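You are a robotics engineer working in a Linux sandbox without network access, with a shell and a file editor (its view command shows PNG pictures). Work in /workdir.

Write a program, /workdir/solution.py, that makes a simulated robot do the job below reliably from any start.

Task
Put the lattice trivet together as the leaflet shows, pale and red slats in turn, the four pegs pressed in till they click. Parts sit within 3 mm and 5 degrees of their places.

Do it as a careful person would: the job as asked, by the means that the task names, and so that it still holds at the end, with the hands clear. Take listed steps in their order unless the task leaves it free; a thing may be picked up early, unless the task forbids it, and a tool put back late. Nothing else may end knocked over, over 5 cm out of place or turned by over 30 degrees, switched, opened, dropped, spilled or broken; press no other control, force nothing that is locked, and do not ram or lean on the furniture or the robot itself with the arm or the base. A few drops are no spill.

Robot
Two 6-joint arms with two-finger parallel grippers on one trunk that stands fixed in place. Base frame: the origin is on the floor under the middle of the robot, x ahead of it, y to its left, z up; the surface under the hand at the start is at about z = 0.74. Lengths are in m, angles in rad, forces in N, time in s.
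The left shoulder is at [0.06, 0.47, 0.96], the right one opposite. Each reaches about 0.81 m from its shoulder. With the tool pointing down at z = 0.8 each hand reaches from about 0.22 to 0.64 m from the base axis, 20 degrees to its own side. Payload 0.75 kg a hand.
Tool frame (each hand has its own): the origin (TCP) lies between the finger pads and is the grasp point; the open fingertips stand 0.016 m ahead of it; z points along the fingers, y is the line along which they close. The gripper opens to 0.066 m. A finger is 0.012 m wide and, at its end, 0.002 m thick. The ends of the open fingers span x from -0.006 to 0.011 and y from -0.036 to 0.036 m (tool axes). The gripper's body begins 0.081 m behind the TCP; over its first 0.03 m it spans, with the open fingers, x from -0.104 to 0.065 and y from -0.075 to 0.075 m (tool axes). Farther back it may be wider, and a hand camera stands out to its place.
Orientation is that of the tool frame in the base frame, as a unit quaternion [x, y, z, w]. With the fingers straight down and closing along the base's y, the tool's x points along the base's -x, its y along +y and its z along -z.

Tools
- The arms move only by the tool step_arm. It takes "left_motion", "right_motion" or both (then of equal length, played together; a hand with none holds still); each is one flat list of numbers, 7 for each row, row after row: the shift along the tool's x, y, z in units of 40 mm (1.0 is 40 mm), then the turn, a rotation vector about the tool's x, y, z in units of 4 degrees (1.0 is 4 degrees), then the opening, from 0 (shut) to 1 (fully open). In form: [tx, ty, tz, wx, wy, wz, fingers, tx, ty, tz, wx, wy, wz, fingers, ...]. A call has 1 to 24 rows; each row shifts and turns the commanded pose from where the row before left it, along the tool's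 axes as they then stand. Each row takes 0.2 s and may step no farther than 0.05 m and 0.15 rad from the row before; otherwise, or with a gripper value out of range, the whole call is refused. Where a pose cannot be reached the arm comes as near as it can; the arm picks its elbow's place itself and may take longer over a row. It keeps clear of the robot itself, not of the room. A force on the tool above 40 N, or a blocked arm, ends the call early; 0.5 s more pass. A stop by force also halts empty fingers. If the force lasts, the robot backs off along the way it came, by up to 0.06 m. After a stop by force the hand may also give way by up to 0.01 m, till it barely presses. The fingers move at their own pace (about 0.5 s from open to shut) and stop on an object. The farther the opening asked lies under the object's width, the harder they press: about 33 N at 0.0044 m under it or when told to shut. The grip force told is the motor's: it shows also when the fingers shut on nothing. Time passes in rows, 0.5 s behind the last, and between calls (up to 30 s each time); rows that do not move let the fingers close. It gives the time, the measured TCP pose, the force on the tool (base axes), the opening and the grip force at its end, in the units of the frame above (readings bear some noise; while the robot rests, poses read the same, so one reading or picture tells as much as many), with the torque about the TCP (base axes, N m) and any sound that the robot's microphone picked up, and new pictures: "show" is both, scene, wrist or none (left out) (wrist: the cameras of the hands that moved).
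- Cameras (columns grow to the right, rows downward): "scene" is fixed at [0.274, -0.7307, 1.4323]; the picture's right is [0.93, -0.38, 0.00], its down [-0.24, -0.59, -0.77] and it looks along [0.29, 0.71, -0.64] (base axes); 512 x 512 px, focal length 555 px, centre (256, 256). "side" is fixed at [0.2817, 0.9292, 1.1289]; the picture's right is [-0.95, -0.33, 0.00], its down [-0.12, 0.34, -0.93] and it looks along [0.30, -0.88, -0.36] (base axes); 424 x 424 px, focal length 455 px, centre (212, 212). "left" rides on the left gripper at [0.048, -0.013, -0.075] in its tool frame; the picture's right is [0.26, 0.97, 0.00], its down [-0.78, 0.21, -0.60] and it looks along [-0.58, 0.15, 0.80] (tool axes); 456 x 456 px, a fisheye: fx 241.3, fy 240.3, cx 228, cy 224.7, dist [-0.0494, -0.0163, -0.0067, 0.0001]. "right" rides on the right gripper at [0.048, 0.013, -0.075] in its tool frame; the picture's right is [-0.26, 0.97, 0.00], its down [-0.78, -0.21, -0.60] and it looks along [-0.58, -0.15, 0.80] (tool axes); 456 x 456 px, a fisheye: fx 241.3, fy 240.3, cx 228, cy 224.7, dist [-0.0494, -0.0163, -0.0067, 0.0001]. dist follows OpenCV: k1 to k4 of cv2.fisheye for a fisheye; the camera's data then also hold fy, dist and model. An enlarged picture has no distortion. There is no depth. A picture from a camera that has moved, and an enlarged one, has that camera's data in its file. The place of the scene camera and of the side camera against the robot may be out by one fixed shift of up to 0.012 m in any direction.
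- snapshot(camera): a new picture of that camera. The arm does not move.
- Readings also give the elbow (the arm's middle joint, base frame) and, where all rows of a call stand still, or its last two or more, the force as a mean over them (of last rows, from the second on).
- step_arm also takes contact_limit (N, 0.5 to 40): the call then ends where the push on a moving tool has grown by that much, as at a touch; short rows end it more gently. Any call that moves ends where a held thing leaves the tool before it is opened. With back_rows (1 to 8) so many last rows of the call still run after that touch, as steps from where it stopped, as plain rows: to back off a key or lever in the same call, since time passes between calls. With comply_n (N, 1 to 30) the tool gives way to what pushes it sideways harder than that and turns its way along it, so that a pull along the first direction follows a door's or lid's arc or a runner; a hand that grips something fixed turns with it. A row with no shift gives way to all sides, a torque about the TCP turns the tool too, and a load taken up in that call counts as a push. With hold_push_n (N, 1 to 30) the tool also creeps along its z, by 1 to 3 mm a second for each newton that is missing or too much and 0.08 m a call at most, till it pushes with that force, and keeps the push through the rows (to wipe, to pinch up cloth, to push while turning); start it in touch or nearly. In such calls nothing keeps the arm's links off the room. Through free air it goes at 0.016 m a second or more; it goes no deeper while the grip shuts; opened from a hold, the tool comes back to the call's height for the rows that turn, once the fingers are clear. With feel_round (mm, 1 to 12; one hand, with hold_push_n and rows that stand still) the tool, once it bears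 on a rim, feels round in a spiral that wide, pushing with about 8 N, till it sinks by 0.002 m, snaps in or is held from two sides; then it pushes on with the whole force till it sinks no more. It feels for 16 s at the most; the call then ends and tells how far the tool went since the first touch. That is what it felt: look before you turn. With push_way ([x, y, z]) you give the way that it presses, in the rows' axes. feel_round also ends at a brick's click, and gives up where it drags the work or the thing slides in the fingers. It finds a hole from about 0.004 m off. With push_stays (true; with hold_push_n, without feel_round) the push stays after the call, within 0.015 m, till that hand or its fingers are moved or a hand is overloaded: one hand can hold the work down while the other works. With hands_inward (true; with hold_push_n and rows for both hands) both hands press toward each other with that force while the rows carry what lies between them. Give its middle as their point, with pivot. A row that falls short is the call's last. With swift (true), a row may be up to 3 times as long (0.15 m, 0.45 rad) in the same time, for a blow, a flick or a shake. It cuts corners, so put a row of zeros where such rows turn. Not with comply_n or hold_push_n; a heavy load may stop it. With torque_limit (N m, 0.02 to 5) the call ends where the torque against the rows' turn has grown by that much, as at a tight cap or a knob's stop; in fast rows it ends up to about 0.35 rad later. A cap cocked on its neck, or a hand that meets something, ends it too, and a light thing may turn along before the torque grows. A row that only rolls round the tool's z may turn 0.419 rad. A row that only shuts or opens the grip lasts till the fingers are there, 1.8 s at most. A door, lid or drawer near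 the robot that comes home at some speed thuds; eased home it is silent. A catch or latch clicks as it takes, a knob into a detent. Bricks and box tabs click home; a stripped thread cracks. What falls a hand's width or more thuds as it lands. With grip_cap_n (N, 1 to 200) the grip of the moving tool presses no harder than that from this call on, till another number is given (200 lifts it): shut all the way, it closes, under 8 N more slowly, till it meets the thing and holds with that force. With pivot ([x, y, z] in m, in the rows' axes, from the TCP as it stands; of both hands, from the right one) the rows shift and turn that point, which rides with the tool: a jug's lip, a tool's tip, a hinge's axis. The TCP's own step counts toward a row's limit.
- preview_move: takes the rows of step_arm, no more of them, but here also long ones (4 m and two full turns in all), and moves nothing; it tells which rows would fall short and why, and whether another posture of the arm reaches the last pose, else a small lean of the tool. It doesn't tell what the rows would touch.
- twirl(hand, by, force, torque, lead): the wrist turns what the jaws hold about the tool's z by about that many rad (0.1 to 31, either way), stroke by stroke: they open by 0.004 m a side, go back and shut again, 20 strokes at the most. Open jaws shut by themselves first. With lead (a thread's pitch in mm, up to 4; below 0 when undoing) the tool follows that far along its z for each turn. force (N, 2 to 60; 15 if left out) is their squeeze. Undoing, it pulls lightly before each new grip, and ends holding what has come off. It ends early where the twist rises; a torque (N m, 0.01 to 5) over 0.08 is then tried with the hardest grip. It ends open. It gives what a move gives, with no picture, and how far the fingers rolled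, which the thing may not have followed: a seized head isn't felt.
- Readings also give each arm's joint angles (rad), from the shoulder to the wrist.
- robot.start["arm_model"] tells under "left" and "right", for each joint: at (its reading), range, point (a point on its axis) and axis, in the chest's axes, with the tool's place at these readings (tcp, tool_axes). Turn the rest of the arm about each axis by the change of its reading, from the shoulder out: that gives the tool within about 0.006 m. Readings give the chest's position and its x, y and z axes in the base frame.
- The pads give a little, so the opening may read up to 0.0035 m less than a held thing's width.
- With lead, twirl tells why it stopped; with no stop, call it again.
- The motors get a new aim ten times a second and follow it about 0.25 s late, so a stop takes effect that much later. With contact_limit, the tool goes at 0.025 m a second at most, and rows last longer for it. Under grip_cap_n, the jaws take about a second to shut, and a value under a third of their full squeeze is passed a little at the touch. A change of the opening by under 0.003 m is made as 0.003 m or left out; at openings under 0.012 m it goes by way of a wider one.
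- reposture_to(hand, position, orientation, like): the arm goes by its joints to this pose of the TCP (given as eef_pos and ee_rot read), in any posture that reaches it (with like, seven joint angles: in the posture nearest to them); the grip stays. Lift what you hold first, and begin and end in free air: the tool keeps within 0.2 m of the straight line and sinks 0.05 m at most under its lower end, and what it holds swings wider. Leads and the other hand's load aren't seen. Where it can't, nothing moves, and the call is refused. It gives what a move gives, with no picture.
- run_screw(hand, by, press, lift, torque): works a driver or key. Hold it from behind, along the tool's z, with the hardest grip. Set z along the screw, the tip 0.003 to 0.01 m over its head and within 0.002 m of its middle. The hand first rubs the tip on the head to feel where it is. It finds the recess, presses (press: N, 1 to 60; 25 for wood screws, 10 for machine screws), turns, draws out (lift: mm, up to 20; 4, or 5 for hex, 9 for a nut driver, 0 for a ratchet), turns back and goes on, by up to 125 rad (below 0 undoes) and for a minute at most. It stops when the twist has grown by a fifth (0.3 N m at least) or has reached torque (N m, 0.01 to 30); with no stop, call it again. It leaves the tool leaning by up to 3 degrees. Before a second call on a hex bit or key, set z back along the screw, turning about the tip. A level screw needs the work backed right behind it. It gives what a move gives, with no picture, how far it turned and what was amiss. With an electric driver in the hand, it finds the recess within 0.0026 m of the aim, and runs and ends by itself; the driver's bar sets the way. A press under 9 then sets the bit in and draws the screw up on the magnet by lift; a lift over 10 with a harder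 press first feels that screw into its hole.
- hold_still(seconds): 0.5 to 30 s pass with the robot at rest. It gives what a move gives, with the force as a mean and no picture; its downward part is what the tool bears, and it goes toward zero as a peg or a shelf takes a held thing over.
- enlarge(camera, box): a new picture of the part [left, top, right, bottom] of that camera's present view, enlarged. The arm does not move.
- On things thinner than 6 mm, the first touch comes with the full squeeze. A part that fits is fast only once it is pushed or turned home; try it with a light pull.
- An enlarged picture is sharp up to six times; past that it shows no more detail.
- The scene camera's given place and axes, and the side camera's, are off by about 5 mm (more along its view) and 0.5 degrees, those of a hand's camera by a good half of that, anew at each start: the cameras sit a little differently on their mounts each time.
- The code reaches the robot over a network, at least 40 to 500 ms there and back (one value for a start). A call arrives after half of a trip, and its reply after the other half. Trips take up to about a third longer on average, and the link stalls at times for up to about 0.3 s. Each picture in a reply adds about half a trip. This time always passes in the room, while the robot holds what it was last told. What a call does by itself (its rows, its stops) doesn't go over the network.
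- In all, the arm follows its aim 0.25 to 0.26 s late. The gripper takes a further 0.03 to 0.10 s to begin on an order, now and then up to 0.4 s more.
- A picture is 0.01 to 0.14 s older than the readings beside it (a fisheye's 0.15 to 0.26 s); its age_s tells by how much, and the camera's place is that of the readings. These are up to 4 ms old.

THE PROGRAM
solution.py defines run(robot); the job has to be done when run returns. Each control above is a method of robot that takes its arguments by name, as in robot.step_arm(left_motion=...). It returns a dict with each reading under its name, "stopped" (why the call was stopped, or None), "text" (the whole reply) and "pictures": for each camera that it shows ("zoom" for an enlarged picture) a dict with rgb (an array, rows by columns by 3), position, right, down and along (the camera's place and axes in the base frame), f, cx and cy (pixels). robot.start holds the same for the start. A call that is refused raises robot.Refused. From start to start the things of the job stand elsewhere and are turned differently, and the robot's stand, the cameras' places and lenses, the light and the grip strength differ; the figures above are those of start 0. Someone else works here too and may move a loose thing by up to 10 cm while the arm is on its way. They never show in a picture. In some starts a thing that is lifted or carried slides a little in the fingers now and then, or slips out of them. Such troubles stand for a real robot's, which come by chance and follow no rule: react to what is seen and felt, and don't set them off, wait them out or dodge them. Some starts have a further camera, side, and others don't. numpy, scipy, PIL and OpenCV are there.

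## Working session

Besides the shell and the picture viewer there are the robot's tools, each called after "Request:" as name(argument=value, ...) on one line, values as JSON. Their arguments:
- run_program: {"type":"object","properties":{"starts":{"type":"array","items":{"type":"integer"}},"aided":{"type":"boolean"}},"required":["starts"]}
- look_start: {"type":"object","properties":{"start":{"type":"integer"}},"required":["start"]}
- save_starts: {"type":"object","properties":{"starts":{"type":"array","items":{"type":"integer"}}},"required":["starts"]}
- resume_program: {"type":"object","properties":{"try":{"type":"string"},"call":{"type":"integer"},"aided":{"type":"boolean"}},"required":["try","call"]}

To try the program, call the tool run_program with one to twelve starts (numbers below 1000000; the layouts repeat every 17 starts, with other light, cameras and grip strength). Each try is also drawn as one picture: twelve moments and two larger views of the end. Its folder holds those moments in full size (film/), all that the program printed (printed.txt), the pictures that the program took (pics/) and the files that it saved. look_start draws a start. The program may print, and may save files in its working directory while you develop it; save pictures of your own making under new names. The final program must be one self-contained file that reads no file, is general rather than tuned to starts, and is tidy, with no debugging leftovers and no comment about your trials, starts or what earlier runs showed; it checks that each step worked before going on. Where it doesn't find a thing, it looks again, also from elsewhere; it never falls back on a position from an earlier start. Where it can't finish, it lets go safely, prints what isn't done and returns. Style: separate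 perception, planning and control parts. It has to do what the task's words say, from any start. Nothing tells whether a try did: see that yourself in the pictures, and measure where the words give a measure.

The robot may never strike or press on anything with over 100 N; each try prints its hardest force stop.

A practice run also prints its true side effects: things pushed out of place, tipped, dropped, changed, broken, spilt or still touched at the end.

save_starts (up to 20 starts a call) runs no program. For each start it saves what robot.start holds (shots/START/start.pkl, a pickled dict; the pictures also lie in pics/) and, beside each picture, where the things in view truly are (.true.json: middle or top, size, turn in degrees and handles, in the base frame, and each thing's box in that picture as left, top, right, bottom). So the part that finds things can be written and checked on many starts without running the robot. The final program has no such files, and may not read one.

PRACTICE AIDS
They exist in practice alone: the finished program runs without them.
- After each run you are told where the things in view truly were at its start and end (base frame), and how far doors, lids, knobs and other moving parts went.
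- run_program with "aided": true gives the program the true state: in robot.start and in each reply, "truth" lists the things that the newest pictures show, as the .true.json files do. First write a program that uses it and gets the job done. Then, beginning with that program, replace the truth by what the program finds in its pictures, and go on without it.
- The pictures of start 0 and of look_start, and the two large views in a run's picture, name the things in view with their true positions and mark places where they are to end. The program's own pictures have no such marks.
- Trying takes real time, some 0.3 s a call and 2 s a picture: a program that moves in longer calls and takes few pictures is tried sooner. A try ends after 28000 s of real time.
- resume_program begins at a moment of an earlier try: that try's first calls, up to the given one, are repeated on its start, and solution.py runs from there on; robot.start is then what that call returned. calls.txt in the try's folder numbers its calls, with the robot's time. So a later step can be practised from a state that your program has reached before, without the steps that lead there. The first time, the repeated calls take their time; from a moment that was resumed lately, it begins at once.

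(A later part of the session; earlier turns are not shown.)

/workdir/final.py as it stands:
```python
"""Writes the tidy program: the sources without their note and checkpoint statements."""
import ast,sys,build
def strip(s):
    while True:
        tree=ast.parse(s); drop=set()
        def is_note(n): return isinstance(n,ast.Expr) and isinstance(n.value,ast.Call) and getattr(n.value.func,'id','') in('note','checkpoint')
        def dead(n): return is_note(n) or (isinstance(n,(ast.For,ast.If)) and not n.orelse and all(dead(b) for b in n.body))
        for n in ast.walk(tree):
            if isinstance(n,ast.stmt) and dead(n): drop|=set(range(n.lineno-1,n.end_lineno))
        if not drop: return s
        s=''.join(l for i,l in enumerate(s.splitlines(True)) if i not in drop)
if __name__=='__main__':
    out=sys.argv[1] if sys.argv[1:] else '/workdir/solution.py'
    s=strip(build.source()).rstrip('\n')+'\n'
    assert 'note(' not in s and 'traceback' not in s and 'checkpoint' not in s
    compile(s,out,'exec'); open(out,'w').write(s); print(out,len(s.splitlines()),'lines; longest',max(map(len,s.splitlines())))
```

Request:
run_program(starts=[34,35,36,37,38,40,41,43,44,46,47])

```text
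start 34: the program ran to its end; ended at 1977 s after 814 calls; force stops 0; side effects: none; picture: runs/045_start34/film.png
truly, at the start (base frame, m): trivet frame middle [0.514, 0.015, 0.752], turned -166.0 degrees; long dark runner middle [0.535, 0.201, 0.76], turned 0.0 degrees; long dark runner middle [0.523, 0.256, 0.76], turned 177.0 degrees; long dark runner middle [0.535, 0.289, 0.76], turned 0.0 degrees; pale slat middle [0.409, -0.301, 0.763], turned -88.0 degrees; red slat middle [0.547, -0.296, 0.763], turned -88.0 degrees; pale slat middle [0.727, -0.32, 0.746], turned -90.0 degrees; red slat middle [0.61, -0.309, 0.763], turned 91.0 degrees; pale slat middle [0.501, -0.298, 0.763], turned -88.0 degrees; end bar middle [0.55, 0.339, 0.756], turned -90.0 degrees; end bar middle [0.654, -0.292, 0.756], turned 2.0 degrees; brass peg middle [0.396, 0.437, 0.747], turned 60.0 degrees; brass peg middle [0.52, 0.395, 0.77], turned 90.0 degrees; brass peg middle [0.736, 0.424, 0.747], turned 30.0 degrees; brass peg middle [0.676, 0.434, 0.747], turned 0.0 degrees; runner board middle [0.55, 0.297, 0.759], turned -90.0 degrees
truly, at the end (base frame, m): trivet frame middle [0.383, -0.005, 0.752], turned 161.0 degrees; long dark runner middle [0.369, -0.047, 0.755], turned -19.0 degrees; long dark runner middle [0.383, -0.005, 0.755], turned -19.0 degrees; long dark runner middle [0.397, 0.038, 0.755], turned 161.0 degrees; pale slat middle [0.302, 0.023, 0.761], turned 71.0 degrees; red slat middle [0.547, -0.296, 0.763], turned -88.0 degrees; pale slat middle [0.72, -0.323, 0.752], turned -88.0 degrees; red slat middle [0.61, -0.309, 0.763], turned 91.0 degrees; pale slat middle [0.383, -0.005, 0.761], turned 72.0 degrees; end bar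 middle [0.55, 0.339, 0.756], turned -90.0 degrees; end bar middle [0.647, -0.288, 0.756], turned -3.0 degrees; brass peg middle [0.396, 0.437, 0.747], turned 60.0 degrees; brass peg middle [0.52, 0.395, 0.77], turned 90.0 degrees; brass peg middle [0.736, 0.424, 0.747], turned 30.0 degrees; brass peg middle [0.676, 0.434, 0.747], turned 0.0 degrees; yellow t-shirt middle [0.669, -0.535, 0.775], its own corners (two of the hem, then the upper outer ends) [[0.588, -0.53, 0.742], [0.664, -0.512, 0.741], [0.685, -0.633, 0.741], [0.608, -0.462, 0.743]], the middle of its top edge [0.761, -0.587, 0.742], 17% lying open
Trying again: the pale slat is not where it was.
Trying again: no pale slat is in sight.
Trying again: no pale slat is in sight.
Trying again: the pale slat is not where it was.
Trying again: the pale slat is not where it was.
Trying again: no pale slat is in sight.
Trying again: no pale slat is in sight.
Trying again: the pale slat is not where it was.
Trying again: no pale slat is in sight.
Trying again: the pale slat is not where it was.
Trying again: no pale slat is in sight.
Setback: no pale slat is in sight.
Not done: pale slat, red slat, red slat, end bar, end bar, peg, peg, peg, peg.
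clock 1977 calls 814 cpu 505

start 35: the program ran to its end; ended at 2025 s after 886 calls; force stops 0; side effects: none; picture: runs/045_start35/film.png
truly, at the start (base frame, m): trivet frame middle [0.539, -0.002, 0.752], turned 15.0 degrees; long dark runner middle [0.535, 0.201, 0.76], turned 0.0 degrees; long dark runner middle [0.535, 0.245, 0.76], turned 0.0 degrees; long dark runner middle [0.535, 0.289, 0.76], turned 0.0 degrees; pale slat middle [0.4, -0.278, 0.763], turned -95.0 degrees; red slat middle [0.537, -0.29, 0.763], turned -95.0 degrees; pale slat middle [0.446, -0.282, 0.763], turned -95.0 degrees; red slat middle [0.583, -0.295, 0.763], turned -95.0 degrees; pale slat middle [0.486, -0.351, 0.763], turned -80.0 degrees; end bar middle [0.55, 0.339, 0.756], turned -90.0 degrees; end bar middle [0.655, -0.323, 0.756], turned -30.0 degrees; brass peg middle [0.414, 0.38, 0.757], turned -107.0 degrees; brass peg middle [0.52, 0.395, 0.77], turned 90.0 degrees; brass peg middle [0.555, 0.448, 0.747], turned 121.0 degrees; brass peg middle [0.697, 0.379, 0.757], turned -141.0 degrees; runner board middle [0.55, 0.297, 0.759], turned -90.0 degrees
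truly, at the end (base frame, m): trivet frame middle [0.365, 0.017, 0.752], turned -40.0 degrees; long dark runner middle [0.394, 0.051, 0.755], turned -40.0 degrees; long dark runner middle [0.336, -0.018, 0.755], turned -40.0 degrees; long dark runner middle [0.365, 0.017, 0.755], turned -40.0 degrees; pale slat middle [0.431, -0.039, 0.761], turned -130.0 degrees; red slat middle [0.398, -0.011, 0.761], turned 50.0 degrees; pale slat middle [0.365, 0.016, 0.761], turned -130.0 degrees; red slat middle [0.333, 0.045, 0.761], turned -130.0 degrees; pale slat middle [0.3, 0.072, 0.761], turned -130.0 degrees; end bar middle [0.265, 0.101, 0.771], turned -40.0 degrees; end bar middle [0.464, -0.067, 0.771], turned -40.0 degrees; brass peg middle [0.309, 0.152, 0.77], turned 7.0 degrees; brass peg middle [0.222, 0.048, 0.769], turned 32.0 degrees; brass peg middle [0.508, -0.015, 0.772], turned 155.0 degrees; brass peg middle [0.42, -0.119, 0.769], turned -28.0 degrees; yellow t-shirt middle [0.669, -0.535, 0.775], its own corners (two of the hem, then the upper outer ends) [[0.588, -0.53, 0.742], [0.664, -0.512, 0.741], [0.685, -0.633, 0.741], [0.608, -0.462, 0.743]], the middle of its top edge [0.761, -0.587, 0.742], 17% lying open
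The trivet is put together.
clock 2025 calls 886 cpu 222

start 36: the program ran to its end; ended at 2822 s after 1291 calls; force stops 0; side effects: triv bar1 is still touched; picture: runs/045_start36/film.png
truly, at the start (base frame, m): trivet frame middle [0.502, 0.071, 0.752], turned 13.0 degrees; long dark runner middle [0.48, 0.239, 0.76], turned -173.0 degrees; long dark runner middle [0.557, 0.305, 0.76], turned 1.0 degrees; long dark runner middle [0.535, 0.339, 0.76], turned 0.0 degrees; pale slat middle [0.381, -0.26, 0.763], turned -103.0 degrees; red slat middle [0.536, -0.23, 0.763], turned -89.0 degrees; pale slat middle [0.444, -0.232, 0.763], turned -89.0 degrees; red slat middle [0.576, -0.188, 0.763], turned 90.0 degrees; pale slat middle [0.49, -0.219, 0.763], turned 106.0 degrees; end bar middle [0.619, 0.392, 0.756], turned -97.0 degrees; end bar middle [0.7, -0.281, 0.756], turned 126.0 degrees; brass peg middle [0.434, 0.369, 0.757], turned -114.0 degrees; brass peg middle [0.52, 0.445, 0.77], turned 90.0 degrees; brass peg middle [0.763, 0.467, 0.747], turned -172.0 degrees; brass peg middle [0.683, 0.447, 0.757], turned -80.0 degrees; runner board middle [0.55, 0.347, 0.759], turned -90.0 degrees
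truly, at the end (base frame, m): trivet frame middle [0.372, 0.006, 0.752], turned -15.0 degrees; long dark runner middle [0.579, -0.107, 0.768], turned 118.0 degrees; long dark runner middle [0.361, -0.037, 0.755], turned 165.0 degrees; long dark runner middle [0.603, -0.029, 0.761], turned 146.0 degrees; pale slat middle [0.38, -0.264, 0.763], turned -103.0 degrees; red slat middle [0.331, 0.017, 0.76], turned 75.0 degrees; pale slat middle [0.455, -0.015, 0.76], turned -104.0 degrees; red slat middle [0.414, -0.004, 0.76], turned 76.0 degrees; pale slat middle [0.58, -0.107, 0.774], turned 28.0 degrees; end bar middle [0.246, 0.039, 0.771], turned 165.0 degrees; end bar middle [0.497, -0.026, 0.813], turned -15.0 degrees; brass peg middle [0.434, 0.369, 0.757], turned -115.0 degrees; brass peg middle [0.52, 0.445, 0.77], turned 90.0 degrees; brass peg middle [0.763, 0.467, 0.747], turned -172.0 degrees; brass peg middle [0.683, 0.447, 0.757], turned -79.0 degrees; slat board middle [0.532, -0.233, 0.745], turned -88.0 degrees
Trying again: the runner does not go into its place.
Trying again: the frame has been moved.
Trying again: the runner does not lie in its place.
Trying again: the runner is not where it was.
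Trying again: the runner is not where it was.
Trying again: the runner is not where it was.
Trying again: no pale slat is in sight.
Trying again: no pale slat is in sight.
Trying again: the frame has been moved.
Trying again: the end bar does not go into its place.
Trying again: the end bar does not go into its place.
Trying again: the end bar does not go into its place.
Trying again: the end bar does not go into its place.
ABORT troubles
clock 2822 calls 1291 cpu 682

start 37: the program ran to its end; ended at 1429 s after 660 calls; force stops 0; side effects: none; picture: runs/045_start37/film.png
truly, at the start (base frame, m): trivet frame middle [0.556, 0.058, 0.752], turned -177.0 degrees; long dark runner middle [0.417, 0.2, 0.76], turned 174.0 degrees; long dark runner middle [0.527, 0.242, 0.76], turned -2.0 degrees; long dark runner middle [0.528, 0.286, 0.76], turned -2.0 degrees; pale slat middle [0.376, -0.302, 0.761], turned -68.0 degrees; red slat middle [0.403, -0.159, 0.746], turned 179.0 degrees; pale slat middle [0.577, -0.396, 0.763], turned -4.0 degrees; red slat middle [0.694, -0.263, 0.763], turned 14.0 degrees; pale slat middle [0.507, -0.297, 0.763], turned -90.0 degrees; end bar middle [0.545, 0.335, 0.756], turned -92.0 degrees; end bar middle [0.704, -0.33, 0.756], turned 84.0 degrees; brass peg middle [0.376, 0.376, 0.753], turned 168.0 degrees; brass peg middle [0.517, 0.392, 0.77], turned 88.0 degrees; brass peg middle [0.641, 0.422, 0.752], turned 96.0 degrees; brass peg middle [0.736, 0.39, 0.747], turned 32.0 degrees; runner board middle [0.544, 0.293, 0.759], turned -92.0 degrees
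truly, at the end (base frame, m): trivet frame middle [0.37, -0.005, 0.752], turned 164.0 degrees; long dark runner middle [0.37, -0.005, 0.755], turned -16.0 degrees; long dark runner middle [0.358, -0.048, 0.755], turned -16.0 degrees; long dark runner middle [0.382, 0.039, 0.755], turned -15.0 degrees; pale slat middle [0.453, -0.028, 0.761], turned -105.0 degrees; red slat middle [0.328, 0.007, 0.761], turned -106.0 degrees; pale slat middle [0.287, 0.018, 0.761], turned 74.0 degrees; red slat middle [0.411, -0.016, 0.761], turned 75.0 degrees; pale slat middle [0.37, -0.005, 0.761], turned 75.0 degrees; end bar middle [0.245, 0.03, 0.771], turned 165.0 degrees; end bar middle [0.497, -0.039, 0.771], turned 164.0 degrees; brass peg middle [0.373, 0.37, 0.753], turned -138.0 degrees; brass peg middle [0.512, 0.391, 0.77], turned 89.0 degrees; brass peg middle [0.637, 0.422, 0.752], turned 146.0 degrees; brass peg middle [0.736, 0.39, 0.747], turned 32.0 degrees; napkin middle [0.69, 0.55, 0.757], its own corners [[0.664, 0.52, 0.741], [0.611, 0.564, 0.755], [0.656, 0.654, 0.741], [0.78, 0.483, 0.741]], 30% lying open
Trying again: the fingers missed their hold.
Trying again: the fingers missed their hold.
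Trying again: the fingers missed their hold.
Trying again: the fingers missed their hold.
Trying again: the fingers missed their hold.
ABORT troubles
clock 1429 calls 660 cpu 185

start 38: the program ran to its end; ended at 3825 s after 1810 calls; force stops 0; side effects: triv peg0 is still touched; picture: runs/045_start38/film.png
truly, at the start (base frame, m): trivet frame middle [0.449, 0.009, 0.752], turned 147.0 degrees; long dark runner middle [0.694, 0.285, 0.76], turned -91.0 degrees; long dark runner middle [0.535, 0.245, 0.76], turned 0.0 degrees; long dark runner middle [0.535, 0.289, 0.76], turned 0.0 degrees; pale slat middle [0.415, -0.297, 0.763], turned -90.0 degrees; red slat middle [0.553, -0.297, 0.763], turned -90.0 degrees; pale slat middle [0.461, -0.297, 0.763], turned -90.0 degrees; red slat middle [0.585, -0.27, 0.763], turned 92.0 degrees; pale slat middle [0.506, -0.228, 0.763], turned -93.0 degrees; end bar middle [0.55, 0.339, 0.756], turned -90.0 degrees; end bar middle [0.719, -0.327, 0.756], turned -131.0 degrees; brass peg middle [0.377, 0.396, 0.752], turned -173.0 degrees; brass peg middle [0.455, 0.195, 0.757], turned 79.0 degrees; brass peg middle [0.577, 0.468, 0.747], turned 172.0 degrees; brass peg middle [0.545, 0.439, 0.747], turned -26.0 degrees; runner board middle [0.55, 0.297, 0.759], turned -90.0 degrees
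truly, at the end (base frame, m): trivet frame middle [0.382, 0.041, 0.758], turned 97.0 degrees; long dark runner middle [0.337, 0.035, 0.76], turned 97.0 degrees; long dark runner middle [0.427, 0.046, 0.76], turned -83.0 degrees; long dark runner middle [0.382, 0.041, 0.76], turned -83.0 degrees; pale slat middle [0.372, 0.126, 0.769], turned 7.0 degrees; red slat middle [0.377, 0.083, 0.768], turned 7.0 degrees; pale slat middle [0.392, -0.045, 0.763], turned 7.0 degrees; red slat middle [0.387, -0.002, 0.765], turned 7.0 degrees; pale slat middle [0.382, 0.04, 0.766], turned -173.0 degrees; end bar middle [0.366, 0.178, 0.781], turned -91.0 degrees; end bar middle [0.397, -0.089, 0.772], turned -84.0 degrees; brass peg middle [0.297, 0.161, 0.839], turned -112.0 degrees; brass peg middle [0.434, 0.178, 0.78], turned 36.0 degrees; brass peg middle [0.33, -0.096, 0.77], turned -97.0 degrees; brass peg middle [0.465, -0.08, 0.771], turned 5.0 degrees; runner board middle [0.55, 0.297, 0.759], turned -90.0 degrees
Trying again: the runner is not where it was.
Trying again: the peg does not click in.
Trying again: the peg does not click in.
Trying again: the peg does not lie in its place.
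Trying again: the frame has been moved.
Trying again: the peg does not go into its place.
Trying again: the peg does not go into its place.
Trying again: the peg does not go into its place.
Trying again: the peg does not go into its place.
ABORT troubles
clock 3824 calls 1810 cpu 418

start 40: the program ran to its end; ended at 1918 s after 877 calls; force stops 0; side effects: none; picture: runs/045_start40/film.png
truly, at the start (base frame, m): trivet frame middle [0.507, -0.011, 0.752], turned 23.0 degrees; long dark runner middle [0.484, 0.158, 0.746], turned 1.0 degrees; long dark runner middle [0.535, 0.245, 0.76], turned 0.0 degrees; long dark runner middle [0.535, 0.289, 0.76], turned 0.0 degrees; pale slat middle [0.415, -0.297, 0.763], turned -90.0 degrees; red slat middle [0.553, -0.297, 0.763], turned -90.0 degrees; pale slat middle [0.461, -0.297, 0.763], turned -90.0 degrees; red slat middle [0.614, -0.262, 0.763], turned -98.0 degrees; pale slat middle [0.507, -0.297, 0.763], turned -90.0 degrees; end bar middle [0.55, 0.339, 0.756], turned -90.0 degrees; end bar middle [0.718, -0.346, 0.755], turned -27.0 degrees; brass peg middle [0.34, 0.254, 0.747], turned 55.0 degrees; brass peg middle [0.52, 0.395, 0.77], turned 90.0 degrees; brass peg middle [0.696, 0.411, 0.757], turned -108.0 degrees; brass peg middle [0.583, 0.368, 0.757], turned -130.0 degrees; runner board middle [0.55, 0.297, 0.759], turned -90.0 degrees
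truly, at the end (base frame, m): trivet frame middle [0.381, -0.004, 0.752], turned -15.0 degrees; long dark runner middle [0.371, -0.048, 0.755], turned -15.0 degrees; long dark runner middle [0.393, 0.039, 0.755], turned -14.0 degrees; long dark runner middle [0.382, -0.004, 0.755], turned -14.0 degrees; pale slat middle [0.465, -0.026, 0.761], turned 76.0 degrees; red slat middle [0.34, 0.007, 0.761], turned 76.0 degrees; pale slat middle [0.299, 0.018, 0.761], turned -104.0 degrees; red slat middle [0.424, -0.015, 0.761], turned -104.0 degrees; pale slat middle [0.382, -0.004, 0.761], turned -104.0 degrees; end bar middle [0.255, 0.028, 0.771], turned 166.0 degrees; end bar middle [0.507, -0.037, 0.771], turned -14.0 degrees; brass peg middle [0.273, 0.094, 0.77], turned 14.0 degrees; brass peg middle [0.239, -0.037, 0.769], turned 115.0 degrees; brass peg middle [0.49, -0.103, 0.77], turned -6.0 degrees; brass peg middle [0.524, 0.029, 0.77], turned 94.0 degrees; yellow t-shirt middle [0.669, -0.534, 0.774], its own corners (two of the hem, then the upper outer ends) [[0.588, -0.53, 0.742], [0.664, -0.512, 0.741], [0.685, -0.633, 0.741], [0.608, -0.462, 0.743]], the middle of its top edge [0.761, -0.587, 0.742], 17% lying open
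Trying again: the end bar has left the right hand.
Trying again: the fingers missed their hold.
Trying again: the fingers missed their hold.
Trying again: no way to hand the peg over.
The trivet is put together.
clock 1917 calls 877 cpu 240

start 41: the program ran to its end; ended at 2282 s after 1070 calls; force stops 1, the hardest at 43 N; side effects: none; picture: runs/045_start41/film.png
truly, at the start (base frame, m): trivet frame middle [0.494, -0.085, 0.752], turned 7.0 degrees; long dark runner middle [0.407, 0.071, 0.759], turned -166.0 degrees; long dark runner middle [0.535, 0.145, 0.76], turned 0.0 degrees; long dark runner middle [0.535, 0.189, 0.76], turned 0.0 degrees; pale slat middle [0.677, -0.44, 0.763], turned -24.0 degrees; red slat middle [0.532, -0.391, 0.763], turned -88.0 degrees; pale slat middle [0.378, -0.28, 0.763], turned -172.0 degrees; red slat middle [0.573, -0.254, 0.746], turned 0.0 degrees; pale slat middle [0.486, -0.392, 0.763], turned -88.0 degrees; end bar middle [0.55, 0.239, 0.756], turned -90.0 degrees; end bar middle [0.701, -0.356, 0.755], turned -92.0 degrees; brass peg middle [0.484, 0.35, 0.747], turned 84.0 degrees; brass peg middle [0.577, 0.058, 0.747], turned -108.0 degrees; brass peg middle [0.745, 0.307, 0.747], turned -41.0 degrees; brass peg middle [0.553, 0.353, 0.747], turned 43.0 degrees; runner board middle [0.55, 0.197, 0.759], turned -90.0 degrees
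truly, at the end (base frame, m): trivet frame middle [0.38, -0.031, 0.752], turned -31.0 degrees; long dark runner middle [0.357, -0.07, 0.755], turned -31.0 degrees; long dark runner middle [0.38, -0.032, 0.755], turned -31.0 degrees; long dark runner middle [0.403, 0.007, 0.755], turned 149.0 degrees; pale slat middle [0.38, -0.032, 0.761], turned 59.0 degrees; red slat middle [0.417, -0.054, 0.761], turned 59.0 degrees; pale slat middle [0.307, 0.013, 0.761], turned -121.0 degrees; red slat middle [0.343, -0.01, 0.761], turned -121.0 degrees; pale slat middle [0.454, -0.076, 0.761], turned 59.0 degrees; end bar middle [0.269, 0.037, 0.771], turned -31.0 degrees; end bar middle [0.491, -0.099, 0.771], turned -31.0 degrees; brass peg middle [0.233, -0.022, 0.77], turned -106.0 degrees; brass peg middle [0.456, -0.157, 0.769], turned -135.0 degrees; brass peg middle [0.526, -0.041, 0.769], turned 43.0 degrees; brass peg middle [0.304, 0.094, 0.769], turned -40.0 degrees; slat board middle [0.529, -0.391, 0.745], turned -88.0 degrees
Trying again: the frame has been moved.
Trying again: the runner is not where it was.
Trying again: the fingers missed their hold.
Trying again: the fingers missed their hold.
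Trying again: the fingers missed their hold.
Trying again: the fingers missed their hold.
Trying again: the peg sits askew in the fingers.
The trivet is put together.
clock 2282 calls 1070 cpu 318

start 43: the program ran to its end; ended at 3056 s after 1311 calls; force stops 0; side effects: none; picture: runs/045_start43/film.png
truly, at the start (base frame, m): trivet frame middle [0.548, 0.012, 0.752], turned 166.0 degrees; long dark runner middle [0.585, 0.201, 0.76], turned 0.0 degrees; long dark runner middle [0.585, 0.245, 0.76], turned 0.0 degrees; long dark runner middle [0.585, 0.289, 0.76], turned 0.0 degrees; pale slat middle [0.524, -0.183, 0.763], turned -8.0 degrees; red slat middle [0.598, -0.295, 0.763], turned -92.0 degrees; pale slat middle [0.5, -0.321, 0.763], turned 78.0 degrees; red slat middle [0.641, -0.315, 0.763], turned 77.0 degrees; pale slat middle [0.552, -0.293, 0.763], turned -92.0 degrees; end bar middle [0.6, 0.339, 0.756], turned -90.0 degrees; end bar middle [0.763, -0.334, 0.755], turned 112.0 degrees; brass peg middle [0.443, 0.445, 0.747], turned 62.0 degrees; brass peg middle [0.57, 0.395, 0.77], turned 90.0 degrees; brass peg middle [0.637, 0.442, 0.747], turned -146.0 degrees; brass peg middle [0.773, 0.397, 0.752], turned -45.0 degrees
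truly, at the end (base frame, m): trivet frame middle [0.343, -0.018, 0.752], turned 101.0 degrees; long dark runner middle [0.387, -0.009, 0.755], turned -79.0 degrees; long dark runner middle [0.299, -0.026, 0.755], turned -79.0 degrees; long dark runner middle [0.343, -0.018, 0.755], turned -79.0 degrees; pale slat middle [0.327, 0.067, 0.761], turned 11.0 degrees; red slat middle [0.351, -0.06, 0.761], turned 11.0 degrees; pale slat middle [0.359, -0.102, 0.761], turned 11.0 degrees; red slat middle [0.335, 0.025, 0.761], turned 11.0 degrees; pale slat middle [0.343, -0.018, 0.761], turned 11.0 degrees; end bar middle [0.318, 0.11, 0.771], turned 101.0 degrees; end bar middle [0.367, -0.144, 0.771], turned 100.0 degrees; brass peg middle [0.385, 0.123, 0.77], turned 30.0 degrees; brass peg middle [0.434, -0.133, 0.77], turned -170.0 degrees; brass peg middle [0.252, 0.097, 0.77], turned -119.0 degrees; brass peg middle [0.806, 0.399, 0.747], turned -174.0 degrees; napkin middle [0.74, 0.55, 0.757], its own corners [[0.714, 0.52, 0.741], [0.661, 0.564, 0.755], [0.706, 0.654, 0.741], [0.83, 0.483, 0.741]], 30% lying open
Trying again: the runner does not go into its place.
Trying again: no way to hand the peg over.
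Trying again: no way to hand the peg over.
Trying again: the peg does not click in.
Trying again: the fingers missed their hold.
Trying again: the peg can't be gripped where it lies.
Trying again: the peg can't be gripped where it lies.
Trying again: the peg can't be gripped where it lies.
Trying again: the peg can't be gripped where it lies.
Trying again: the peg can't be gripped where it lies.
ABORT troubles
clock 3055 calls 1311 cpu 378

start 44: the program ran to its end; ended at 2659 s after 1125 calls; force stops 0; side effects: none; picture: runs/045_start44/film.png
truly, at the start (base frame, m): trivet frame middle [0.503, 0.001, 0.752], turned 17.0 degrees; long dark runner middle [0.517, 0.203, 0.76], turned -4.0 degrees; long dark runner middle [0.552, 0.239, 0.76], turned -2.0 degrees; long dark runner middle [0.523, 0.291, 0.76], turned -4.0 degrees; pale slat middle [0.487, -0.33, 0.763], turned -93.0 degrees; red slat middle [0.547, -0.318, 0.763], turned -102.0 degrees; pale slat middle [0.392, -0.247, 0.763], turned -114.0 degrees; red slat middle [0.595, -0.298, 0.763], turned -90.0 degrees; pale slat middle [0.552, -0.187, 0.763], turned -170.0 degrees; end bar middle [0.541, 0.34, 0.756], turned -94.0 degrees; end bar middle [0.708, -0.309, 0.756], turned -59.0 degrees; brass peg middle [0.47, 0.471, 0.747], turned 84.0 degrees; brass peg middle [0.526, 0.365, 0.757], turned -116.0 degrees; brass peg middle [0.665, 0.446, 0.747], turned -47.0 degrees; brass peg middle [0.553, 0.474, 0.747], turned -134.0 degrees; runner board middle [0.538, 0.298, 0.759], turned -94.0 degrees
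truly, at the end (base frame, m): trivet frame middle [0.383, -0.019, 0.752], turned -16.0 degrees; long dark runner middle [0.396, 0.024, 0.755], turned -16.0 degrees; long dark runner middle [0.372, -0.062, 0.755], turned -16.0 degrees; long dark runner middle [0.384, -0.019, 0.755], turned 164.0 degrees; pale slat middle [0.384, -0.019, 0.761], turned -106.0 degrees; red slat middle [0.343, -0.007, 0.761], turned -106.0 degrees; pale slat middle [0.301, 0.005, 0.761], turned -106.0 degrees; red slat middle [0.425, -0.031, 0.761], turned -106.0 degrees; pale slat middle [0.467, -0.042, 0.761], turned -105.0 degrees; end bar middle [0.259, 0.017, 0.771], turned 164.0 degrees; end bar middle [0.517, -0.013, 0.771], turned -17.0 degrees; brass peg middle [0.277, 0.082, 0.769], turned 25.0 degrees; brass peg middle [0.526, 0.365, 0.757], turned -116.0 degrees; brass peg middle [0.484, -0.127, 0.783], turned -151.0 degrees; brass peg middle [0.24, -0.049, 0.77], turned 19.0 degrees; slat board middle [0.546, -0.299, 0.745], turned -90.0 degrees
Trying again: the peg does not click in.
Trying again: the end bar does not lie in its place.
Trying again: no end bar is in sight.
Trying again: no end bar is in sight.
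Trying again: no end bar is in sight.
Trying again: no end bar is in sight.
Trying again: no end bar is in sight.
ABORT troubles
clock 2658 calls 1125 cpu 388

start 46: the program ran to its end; ended at 1897 s after 873 calls; force stops 0; side effects: none; picture: runs/045_start46/film.png
truly, at the start (base frame, m): trivet frame middle [0.458, -0.063, 0.752], turned -88.0 degrees; long dark runner middle [0.535, 0.151, 0.76], turned 0.0 degrees; long dark runner middle [0.535, 0.195, 0.76], turned 0.0 degrees; long dark runner middle [0.535, 0.239, 0.76], turned 0.0 degrees; pale slat middle [0.406, -0.364, 0.763], turned -87.0 degrees; red slat middle [0.544, -0.357, 0.763], turned -87.0 degrees; pale slat middle [0.452, -0.361, 0.763], turned -87.0 degrees; red slat middle [0.59, -0.354, 0.763], turned -87.0 degrees; pale slat middle [0.498, -0.359, 0.763], turned -87.0 degrees; end bar middle [0.55, 0.289, 0.756], turned -90.0 degrees; end bar middle [0.635, -0.265, 0.756], turned -173.0 degrees; brass peg middle [0.362, 0.348, 0.747], turned 158.0 degrees; brass peg middle [0.701, 0.307, 0.757], turned -113.0 degrees; brass peg middle [0.657, 0.386, 0.747], turned -93.0 degrees; brass peg middle [0.549, 0.395, 0.747], turned -30.0 degrees; runner board middle [0.55, 0.247, 0.759], turned -90.0 degrees
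truly, at the end (base frame, m): trivet frame middle [0.342, -0.048, 0.752], turned -81.0 degrees; long dark runner middle [0.342, -0.048, 0.755], turned -81.0 degrees; long dark runner middle [0.298, -0.055, 0.755], turned -81.0 degrees; long dark runner middle [0.386, -0.04, 0.755], turned -81.0 degrees; pale slat middle [0.342, -0.047, 0.761], turned -171.0 degrees; red slat middle [0.335, -0.005, 0.761], turned -171.0 degrees; pale slat middle [0.356, -0.132, 0.761], turned -171.0 degrees; red slat middle [0.349, -0.09, 0.761], turned -171.0 degrees; pale slat middle [0.328, 0.037, 0.761], turned 9.0 degrees; end bar middle [0.321, 0.081, 0.771], turned 99.0 degrees; end bar middle [0.363, -0.176, 0.771], turned -81.0 degrees; brass peg middle [0.388, 0.091, 0.769], turned 55.0 degrees; brass peg middle [0.43, -0.165, 0.769], turned 128.0 degrees; brass peg middle [0.296, -0.187, 0.77], turned 144.0 degrees; brass peg middle [0.254, 0.069, 0.77], turned 46.0 degrees; slat board middle [0.541, -0.357, 0.745], turned -87.0 degrees
Trying again: no way to hand the peg over.
The trivet is put together.
clock 1897 calls 873 cpu 218

start 47: the program ran to its end; ended at 2232 s after 1063 calls; force stops 0; side effects: none; picture: runs/045_start47/film.png
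truly, at the start (base frame, m): trivet frame middle [0.539, -0.047, 0.752], turned -11.0 degrees; long dark runner middle [0.568, 0.183, 0.76], turned 174.0 degrees; long dark runner middle [0.535, 0.245, 0.76], turned 0.0 degrees; long dark runner middle [0.535, 0.289, 0.76], turned 0.0 degrees; pale slat middle [0.381, -0.28, 0.762], turned 137.0 degrees; red slat middle [0.55, -0.278, 0.763], turned 102.0 degrees; pale slat middle [0.458, -0.31, 0.763], turned -90.0 degrees; red slat middle [0.596, -0.31, 0.763], turned -90.0 degrees; pale slat middle [0.504, -0.31, 0.763], turned -90.0 degrees; end bar middle [0.55, 0.339, 0.756], turned -90.0 degrees; end bar middle [0.719, -0.363, 0.755], turned -71.0 degrees; brass peg middle [0.394, 0.393, 0.757], turned 145.0 degrees; brass peg middle [0.528, 0.425, 0.747], turned -174.0 degrees; brass peg middle [0.675, 0.393, 0.757], turned -64.0 degrees; brass peg middle [0.589, 0.456, 0.747], turned 82.0 degrees; runner board middle [0.55, 0.297, 0.759], turned -90.0 degrees
truly, at the end (base frame, m): trivet frame middle [0.396, -0.011, 0.752], turned -43.0 degrees; long dark runner middle [0.366, -0.044, 0.755], turned 137.0 degrees; long dark runner middle [0.396, -0.011, 0.755], turned -43.0 degrees; long dark runner middle [0.427, 0.022, 0.755], turned -43.0 degrees; pale slat middle [0.334, 0.048, 0.761], turned 47.0 degrees; red slat middle [0.365, 0.018, 0.761], turned -133.0 degrees; pale slat middle [0.397, -0.011, 0.761], turned 47.0 degrees; red slat middle [0.428, -0.041, 0.761], turned -133.0 degrees; pale slat middle [0.459, -0.07, 0.761], turned 47.0 degrees; end bar middle [0.302, 0.079, 0.771], turned 137.0 degrees; end bar middle [0.49, -0.1, 0.771], turned -43.0 degrees; brass peg middle [0.349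, 0.128, 0.769], turned 16.0 degrees; brass peg middle [0.444, -0.15, 0.77], turned 77.0 degrees; brass peg middle [0.538, -0.051, 0.769], turned 170.0 degrees; brass peg middle [0.255, 0.029, 0.77], turned 74.0 degrees; yellow t-shirt middle [0.669, -0.535, 0.775], its own corners (two of the hem, then the upper outer ends) [[0.588, -0.53, 0.742], [0.664, -0.512, 0.741], [0.685, -0.633, 0.741], [0.608, -0.462, 0.743]], the middle of its top edge [0.761, -0.587, 0.742], 17% lying open
Trying again: the red slat lies the other way up.
Trying again: the peg does not click in.
Trying again: no free way for the arm.
Trying again: the peg sits askew in the fingers.
The trivet is put together.
clock 2232 calls 1063 cpu 233
```

```bash
cd /workdir; python3 final.py /tmp/final_045.py; cp -r src /tmp/src_045; grep -vE "   ease|  trivet|stage|reply|align|seat|  down|sight" runs/045_start34/notes.txt | cut -c1-260 | sed -n '1,200p' | grep -n "" | sed -n '8,110p'
```

```text
/tmp/final_045.py 2918 lines; longest 128
8:#76  spot [660. 434. 759.] 0.324 0.417
9:#76  spot [ 630. -218.  759.] 0.116 0.279
10:#76  spot [692. 412. 794.] 0.113 0.091
11:#76  spot [ 598. -364.  774.] 0.100 0.100
12:#76  found [('run', 520, 256, 761, 0, 0.7), ('run', 533, 202, 761, 0, 0.65), ('run', 532, 289, 760, 0, 0.65), ('red', 609, -305, 764, 1, 0.65), ('red', 547, -292, 760, 0, 0.62), ('end', 546, 340, 756, 1, 0.73), ('pal', 501, -295, 764, 2, 0.8), ('pal', 410, -29
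13:#82 [n015] search [ 655.1 -289.   760. ] 0.045 [('end bar', array([ 655., -289.,  756.]), 4, 0.61, 0.66)]
14:#82 [n016] search [ 655.1 -289.   760. ] 0.045 [('end bar', array([ 655., -289.,  756.]), 4, 0.61, 0.66)]
15:#88 [n017] search [ 728.  -316.6  760. ] 0.045 [('pale slat', array([ 727., -317.,  746.]), 92, 0.71, 0.64)]
16:#88 [n018] search [ 728.  -316.6  760. ] 0.045 [('pale slat', array([ 727., -317.,  746.]), 92, 0.71, 0.64)]
17:#88  drags 1.775 1 True
18:#91 [n019] frame 0.788 0.387 [-1.2 -1.6  1.3  2.3 -0.   1.1]
19:#94  close_on [ 4.1  0.3 -5.   0.1 -0.1 -0. ] None
20:#95  gap 0.010
21:#97  drag [-2.4 -2.1  2.7 -4.9  0.   2.6] [ 7.7  6.8 -5.6] None
22:#103 [n020] locate (array([385. ,  -7.3, 765.6]), np.float64(-18.63320013479654), np.float64(0.7883257462692883))
23:#103  drags 1.309 0 False
24:#124  calibrated [9 9 9 9 9 9 9 9 9 9 9 9 9 9 9 9] [0, 0, 0, 0, 0, 0, 0, 0, 0, 0, 1, 1, 1, 1, 1, 1] [385.7  -6.4 765. ] -18.535
25:#124  == checkpoint [0, 1, 2] clock 267 cpu 115
26:#124  PICK runner left [532.5 289.7 760.7] 0.032 0.012 0.012 0.197 [24. -0. 13.]
27:#129 [n021] pick runner 0.914 0.659 0.699 [3.7 3.2 2.1 0.4 1.5 0.7]
28:#129  turned 0.602 0.321
29:#132  close_on [ 3.7  2.8  2.3  0.3 -0.2  0. ] None
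30:#133  gap 0.011
31:#135 [n022] load 0.541 0.378 [-18.6  -5.4  -0.4  -0.1  -0.3   0.2] 0.011
32:#135  fit runner 2 0.003 left 1.112
33:#139 [n023] load 0.530 0.369 [-14.4  10.4  -3.7   0.8  -0.3  -1. ] 0.011
34:#139 [n024] frame 0.871 0.234 [-3.2  0.1 -4.  -0.3  0.1  0.4]
35:#162  == checkpoint [0, 1] clock 364 cpu 118
36:#169  == checkpoint [0, 1] clock 378 cpu 119
37:#169  PICK runner left [520.6 256.6 761.1] 0.047 0.012 0.012 6.019 [23.5 -0.  15.7]
38:#172 [n031] pick runner 0.899 0.683 0.716 [-2.2 -5.2 -1.5 -0.5 -1.6 -0.1]
39:#172  turned 0.614 0.323
40:#175  close_on [-0.6 -0.2 -1.9  0.7  0.1 -0.8] None
41:#176  gap 0.011
42:#178 [n032] load 0.527 0.383 [-22.7  23.  -10.7  -0.3  -0.5  -0.9] 0.011
43:#178  fit runner 1 0.008 left 4.758
44:#182 [n033] load 0.527 0.383 [-14.8  -2.1  -1.3   0.5  -0.1   0.4] 0.011
45:#182 [n034] frame 0.765 0.305 [-0.4 -1.3 -1.6  0.3  0.   0.3]
46:#211  == checkpoint [0] clock 497 cpu 122
47:#219  == checkpoint [0] clock 513 cpu 124
48:#219  PICK runner left [533.2 202.1 761.5] 0.100 0.012 0.012 11.968 [22.7 -0.  18.3]
49:#224 [n041] pick runner 0.929 0.783 0.758 [-11.3  -4.4  -1.    0.3   1.    0.3]
50:#224  turned 0.727 0.409
51:#227  close_on [-0.5  0.5  0.5 -0.4  0.1 -0.2] None
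52:#228  gap 0.011
53:#230 [n042] load 0.582 0.400 [-16.3  18.3  -7.6   0.1  -0.4  -0. ] 0.011
54:#230  fit runner 0 0.108 left 11.092
55:#233 [n043] load 0.560 0.396 [-9.1  2.1 -3.3  0.1 -0.2 -0.1] 0.011
56:#233 [n044] frame 0.663 0.369 [ 7.4 -2.   1.5  0.4 -0.6  0.4]
57:#258  == checkpoint [3, 4, 5] clock 614 cpu 128
58:#267  == checkpoint [3, 4, 5] clock 634 cpu 129
59:#267  PICK pale slat right [ 410.8 -299.1  766.5] 0.123 0.012 0.012 1.680 [-20.  -0.  16.]
60:#271 [n051] pick pale slat 0.963 0.907 0.785 [18.8 -2.4  3.2 -1.  -0.3 -2.8]
61:#271  turned 0.873 0.630
62:#274  close_on [ 8.3 -0.7 -3.8 -1.1 -1.6  0.6] None
63:#275  gap 0.011
64:#277 [n052] load 0.761 0.373 [ -3.7  53.2 -10.3  -0.    0.1  -5.8] 0.011
65:#277  fit pale slat 3 0.003 right 3.313
66:#280 [n053] load 0.796 0.491 [  38.6 -104.6    1.6    0.6   -1.1    9.2] 0.011
67:#280 [n054] frame 0.662 0.450 [-3.8 -2.1  0.9 -0.2  0.6 -0.1]
68:#303  == checkpoint [4, 5] clock 730 cpu 133
69:#310  == checkpoint [4, 5] clock 744 cpu 134
70:#310  PICK pale slat right [ 501.5 -295.3  764.2] 0.130 0.012 0.012 2.480 [-20.  -0.  16.]
71:#314 [n061] pick pale slat 0.923 0.653 0.738 [ 4.4 -1.5  0.5 -0.7 -1.1 -0.5]
72:#314  turned 0.602 0.475
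73:#317  close_on [ 0.3  2.  -2.5  0.1 -0.4  0.2] None
74:#318  gap 0.011
75:#320 [n062] load 0.500 0.429 [15.6 -6.7  0.5 -0.4  0.4 -0.2] 0.011
76:#320  fit pale slat 4 0.003 right 0.825
77:#323 [n063] load 0.722 0.459 [-27.4 -14.6  -2.5  -0.2  -1.2   1.6] 0.011
78:#323 [n064] frame 0.669 0.495 [ 0.  -2.2 -2.6 -0.3  0.  -0.1]
79:#338  == checkpoint [5] clock 808 cpu 139
80:#345  == checkpoint [5] clock 821 cpu 141
81:#345  SLIDE pale slat right [ 727.3 -316.7  745.9] [ 29.6 -16.7   0. ]
82:#350  slide [-1.5 -1.3  0.5] [2.2 0.9 7.5]
83:#351  slide [-1.4 -1.1  0.5] [-9.8 -3.4 11.1]
84:#352  slid [-4.3  1.7 -9.3] [-12.2  -0.3   4.7]
85:#360 [n071] search [ 742.1 -325.   760. ] 0.050 [('pale slat', array([ 720., -319.,  752.]), 89, 0.67, 0.58)]
86:#360 [n072] search [ 742.1 -325.   760. ] 0.050 [('pale slat', array([ 720., -319.,  752.]), 89, 0.67, 0.58)]
87:#360  boards [np.float64(0.6934570787659293)]
88:#360  PICK pale slat right [ 719.9 -319.5  751.8] 5.223 0.026 0.055 48.474 [-9.4 -0.  29.6]
89:#364 [n073] pick pale slat 0.585 0.322 0.497 [ 1.4  7.3 -1.   0.7 -1.2 -5.2]
90:#364  TROUBLE the pale slat is not where it was 
91:#370 [n074] search [ 719.9 -319.5  760. ] 0.050 []
92:#370 [n075] search [ 719.9 -319.5  760. ] 0.050 []
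93:#370  boards [np.float64(0.6545863754355934)]
94:#376 [n076] search [ 719.9 -319.5  760. ] 0.140 [('pale slat', array([ 719., -320.,  751.]), 90, 0.79, 0.6)]
95:#376 [n077] search [ 719.9 -319.5  760. ] 0.140 [('pale slat', array([ 719., -320.,  751.]), 90, 0.79, 0.6)]
96:#376  drags 0.971 0 False
97:#376  == checkpoint [5] clock 900 cpu 167
98:#382 [n078] search [ 719.5 -319.7  760. ] 0.045 []
99:#382 [n079] search [ 719.5 -319.7  760. ] 0.045 []
100:#382  drags 0.971 0 False
101:#382  == checkpoint [5] clock 916 cpu 177
102:#423 [n091] survey
103:#423 [n092] locate (array([383. ,  -3.1, 765.3]), np.float64(-18.488094495866196), np.float64(0.7876867864195608))
104:#423  found [('red', 609, -305, 764, 1, 0.65), ('red', 547, -292, 760, 0, 0.62), ('end', 546, 340, 756, 1, 0.73), ('peg', 401, 428, 750, 79, 0.67), ('peg', 515, 396, 782, 4, 0.65), ('peg', 661, 435, 747, 170, 0.42), ('peg', 724, 419, 740, 178, 0.32), ('end', 6
105:#431 [n093] search [408.1 253.2 760. ] 0.045 []
106:#431 [n094] search [408.1 253.2 760. ] 0.045 []
107:#439 [n095] search [ 412.5 -275.2  760. ] 0.045 []
108:#439 [n096] search [ 412.5 -275.2  760. ] 0.045 []
109:#479 [n108] survey
110:#479 [n109] locate (array([383.2,  -3.2, 765.8]), np.float64(-18.52413484059986), np.float64(0.7826721773793116))
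```

```bash
cd /workdir; head -c 1500 runs/045_start34/calls.txt; ls runs/045_start34 | grep -v "^n[0-9]\|^cp_"; ls runs/045_start34/pics | head -4; cat runs/045_start34/pics/$(ls runs/045_start34/pics | grep json | sed -n 10p) | head -c 600; cd dev; cat zp.py; python3 zp.py 045_start34 722,-320,750 =0.11 17 18 71 72 73 74 75 76
```

```text
1 1.9 s reposture_to
2 4.4 s reposture_to
3 8.4 s step_arm
4 12.4 s step_arm
5 13.4 s reposture_to
6 13.7 s snapshot
7 17.4 s step_arm
8 18.4 s reposture_to
9 18.6 s snapshot
10 21.2 s step_arm
11 22.2 s reposture_to
12 22.6 s snapshot
13 25.3 s step_arm
14 26.3 s reposture_to
15 26.7 s snapshot
16 31.9 s step_arm
17 33.0 s reposture_to
18 33.3 s snapshot
19 39.5 s step_arm
20 40.5 s reposture_to
21 40.8 s snapshot
22 46.3 s step_arm
23 50.2 s step_arm
24 53.9 s step_arm
25 54.9 s reposture_to
26 55.2 s snapshot
27 58.8 s step_arm
28 59.9 s reposture_to
29 60.2 s snapshot
30 63.3 s step_arm
31 64.3 s reposture_to
32 64.6 s snapshot
33 67.8 s step_arm
34 68.8 s reposture_to
35 69.1 s snapshot
36 73.2 s step_arm
37 74.2 s reposture_to
38 74.5 s snapshot
39 80.6 s step_arm
40 83.4 s step_arm
41 84.4 s reposture_to
42 84.7 s snapshot
43 87.8 s step_arm
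44 88.8 s reposture_to
45 89.1 s snapshot
46 91.3 s step_arm
47 92.3 s reposture_to
48 92.7 s snapshot
49 95.0 s step_arm
50 96.1 s reposture_to
51 96.4 s snapshot
52 98.3 s step_arm
53 99.3 s reposture_to
54 99.6 s snapshot
55 102.0 s step_arm
56 103.1 s reposture_to
57 103.4 s snapshot
58 106.0 s step_arm
59 109.0 s step_arm
60 110.0 s reposture_to
61 110.3 s snapshot
62 112.8 s step_arm
63 113.8 s reposture_to
64 114.2 s snapshot
65 117.4 s step_arm
66 118.4 s reposture_to
67 118.7 s snapshot
68 120.9 s step_arm
69 121.9 s reposture_to
70 122.2 s snapshot
71 124.1 s step_arm
72 125.2 s reposture_to
73 125.5 s snapshot
74 127.5 scalls.txt
film
film.png
notes.txt
pics
printed.txt
solution.py
texts.txt
000_left.json
000_left.png
000_right.json
000_right.png
{"position": [0.4022, -0.0072, 0.9821], "right": [-0.3696, -0.9046, -0.2121], "down": [-0.9268, 0.3423, 0.1552], "along": [-0.0677, 0.2539, -0.9648], "f": 241.3, "cx": 228.0, "cy": 224.7, "fy": 240.3, "dist": [-0.0494, -0.0163, -0.0067, 0.0001], "model": "fisheye", "age_s": 0.184}from lib import *
# zp.py RUN x,y,z =half n n ... : crops about a point
ims=[]; half=45
for a in sys.argv[1:]:
    if a.startswith('='): half=int(a[1:]); continue
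    if '_' in a: run=a; continue
    if ',' in a: spot=np.array([float(x) for x in a.split(',')])/1000; continue
    raw=a.endswith('r'); n=int(a.rstrip('r')); p,T=noted(run,n)
    k=330//(2*half)+1; im=draw(p,[] if raw else T,k)
    c=p.pixels(spot[None])[0]; u,v=(np.clip(c,half,456-half)*k).astype(int); h=half*k
    im=cv2.resize(im[v-h:v+h,u-h:u+h],(300,300),interpolation=cv2.INTER_AREA); cv2.putText(im,run.split('start')[1]+':'+str(n),(5,20),0,.6,(255,255,255),2); ims.append(im)
mont(ims,min(4,len(ims)))Traceback (most recent call last):
  File "/workdir/dev/zp.py", line 5, in <module>
    if a.startswith('='): half=int(a[1:]); continue
                               ~~~^^^^^^^
ValueError: invalid literal for int() with base 10: '0.11'
```

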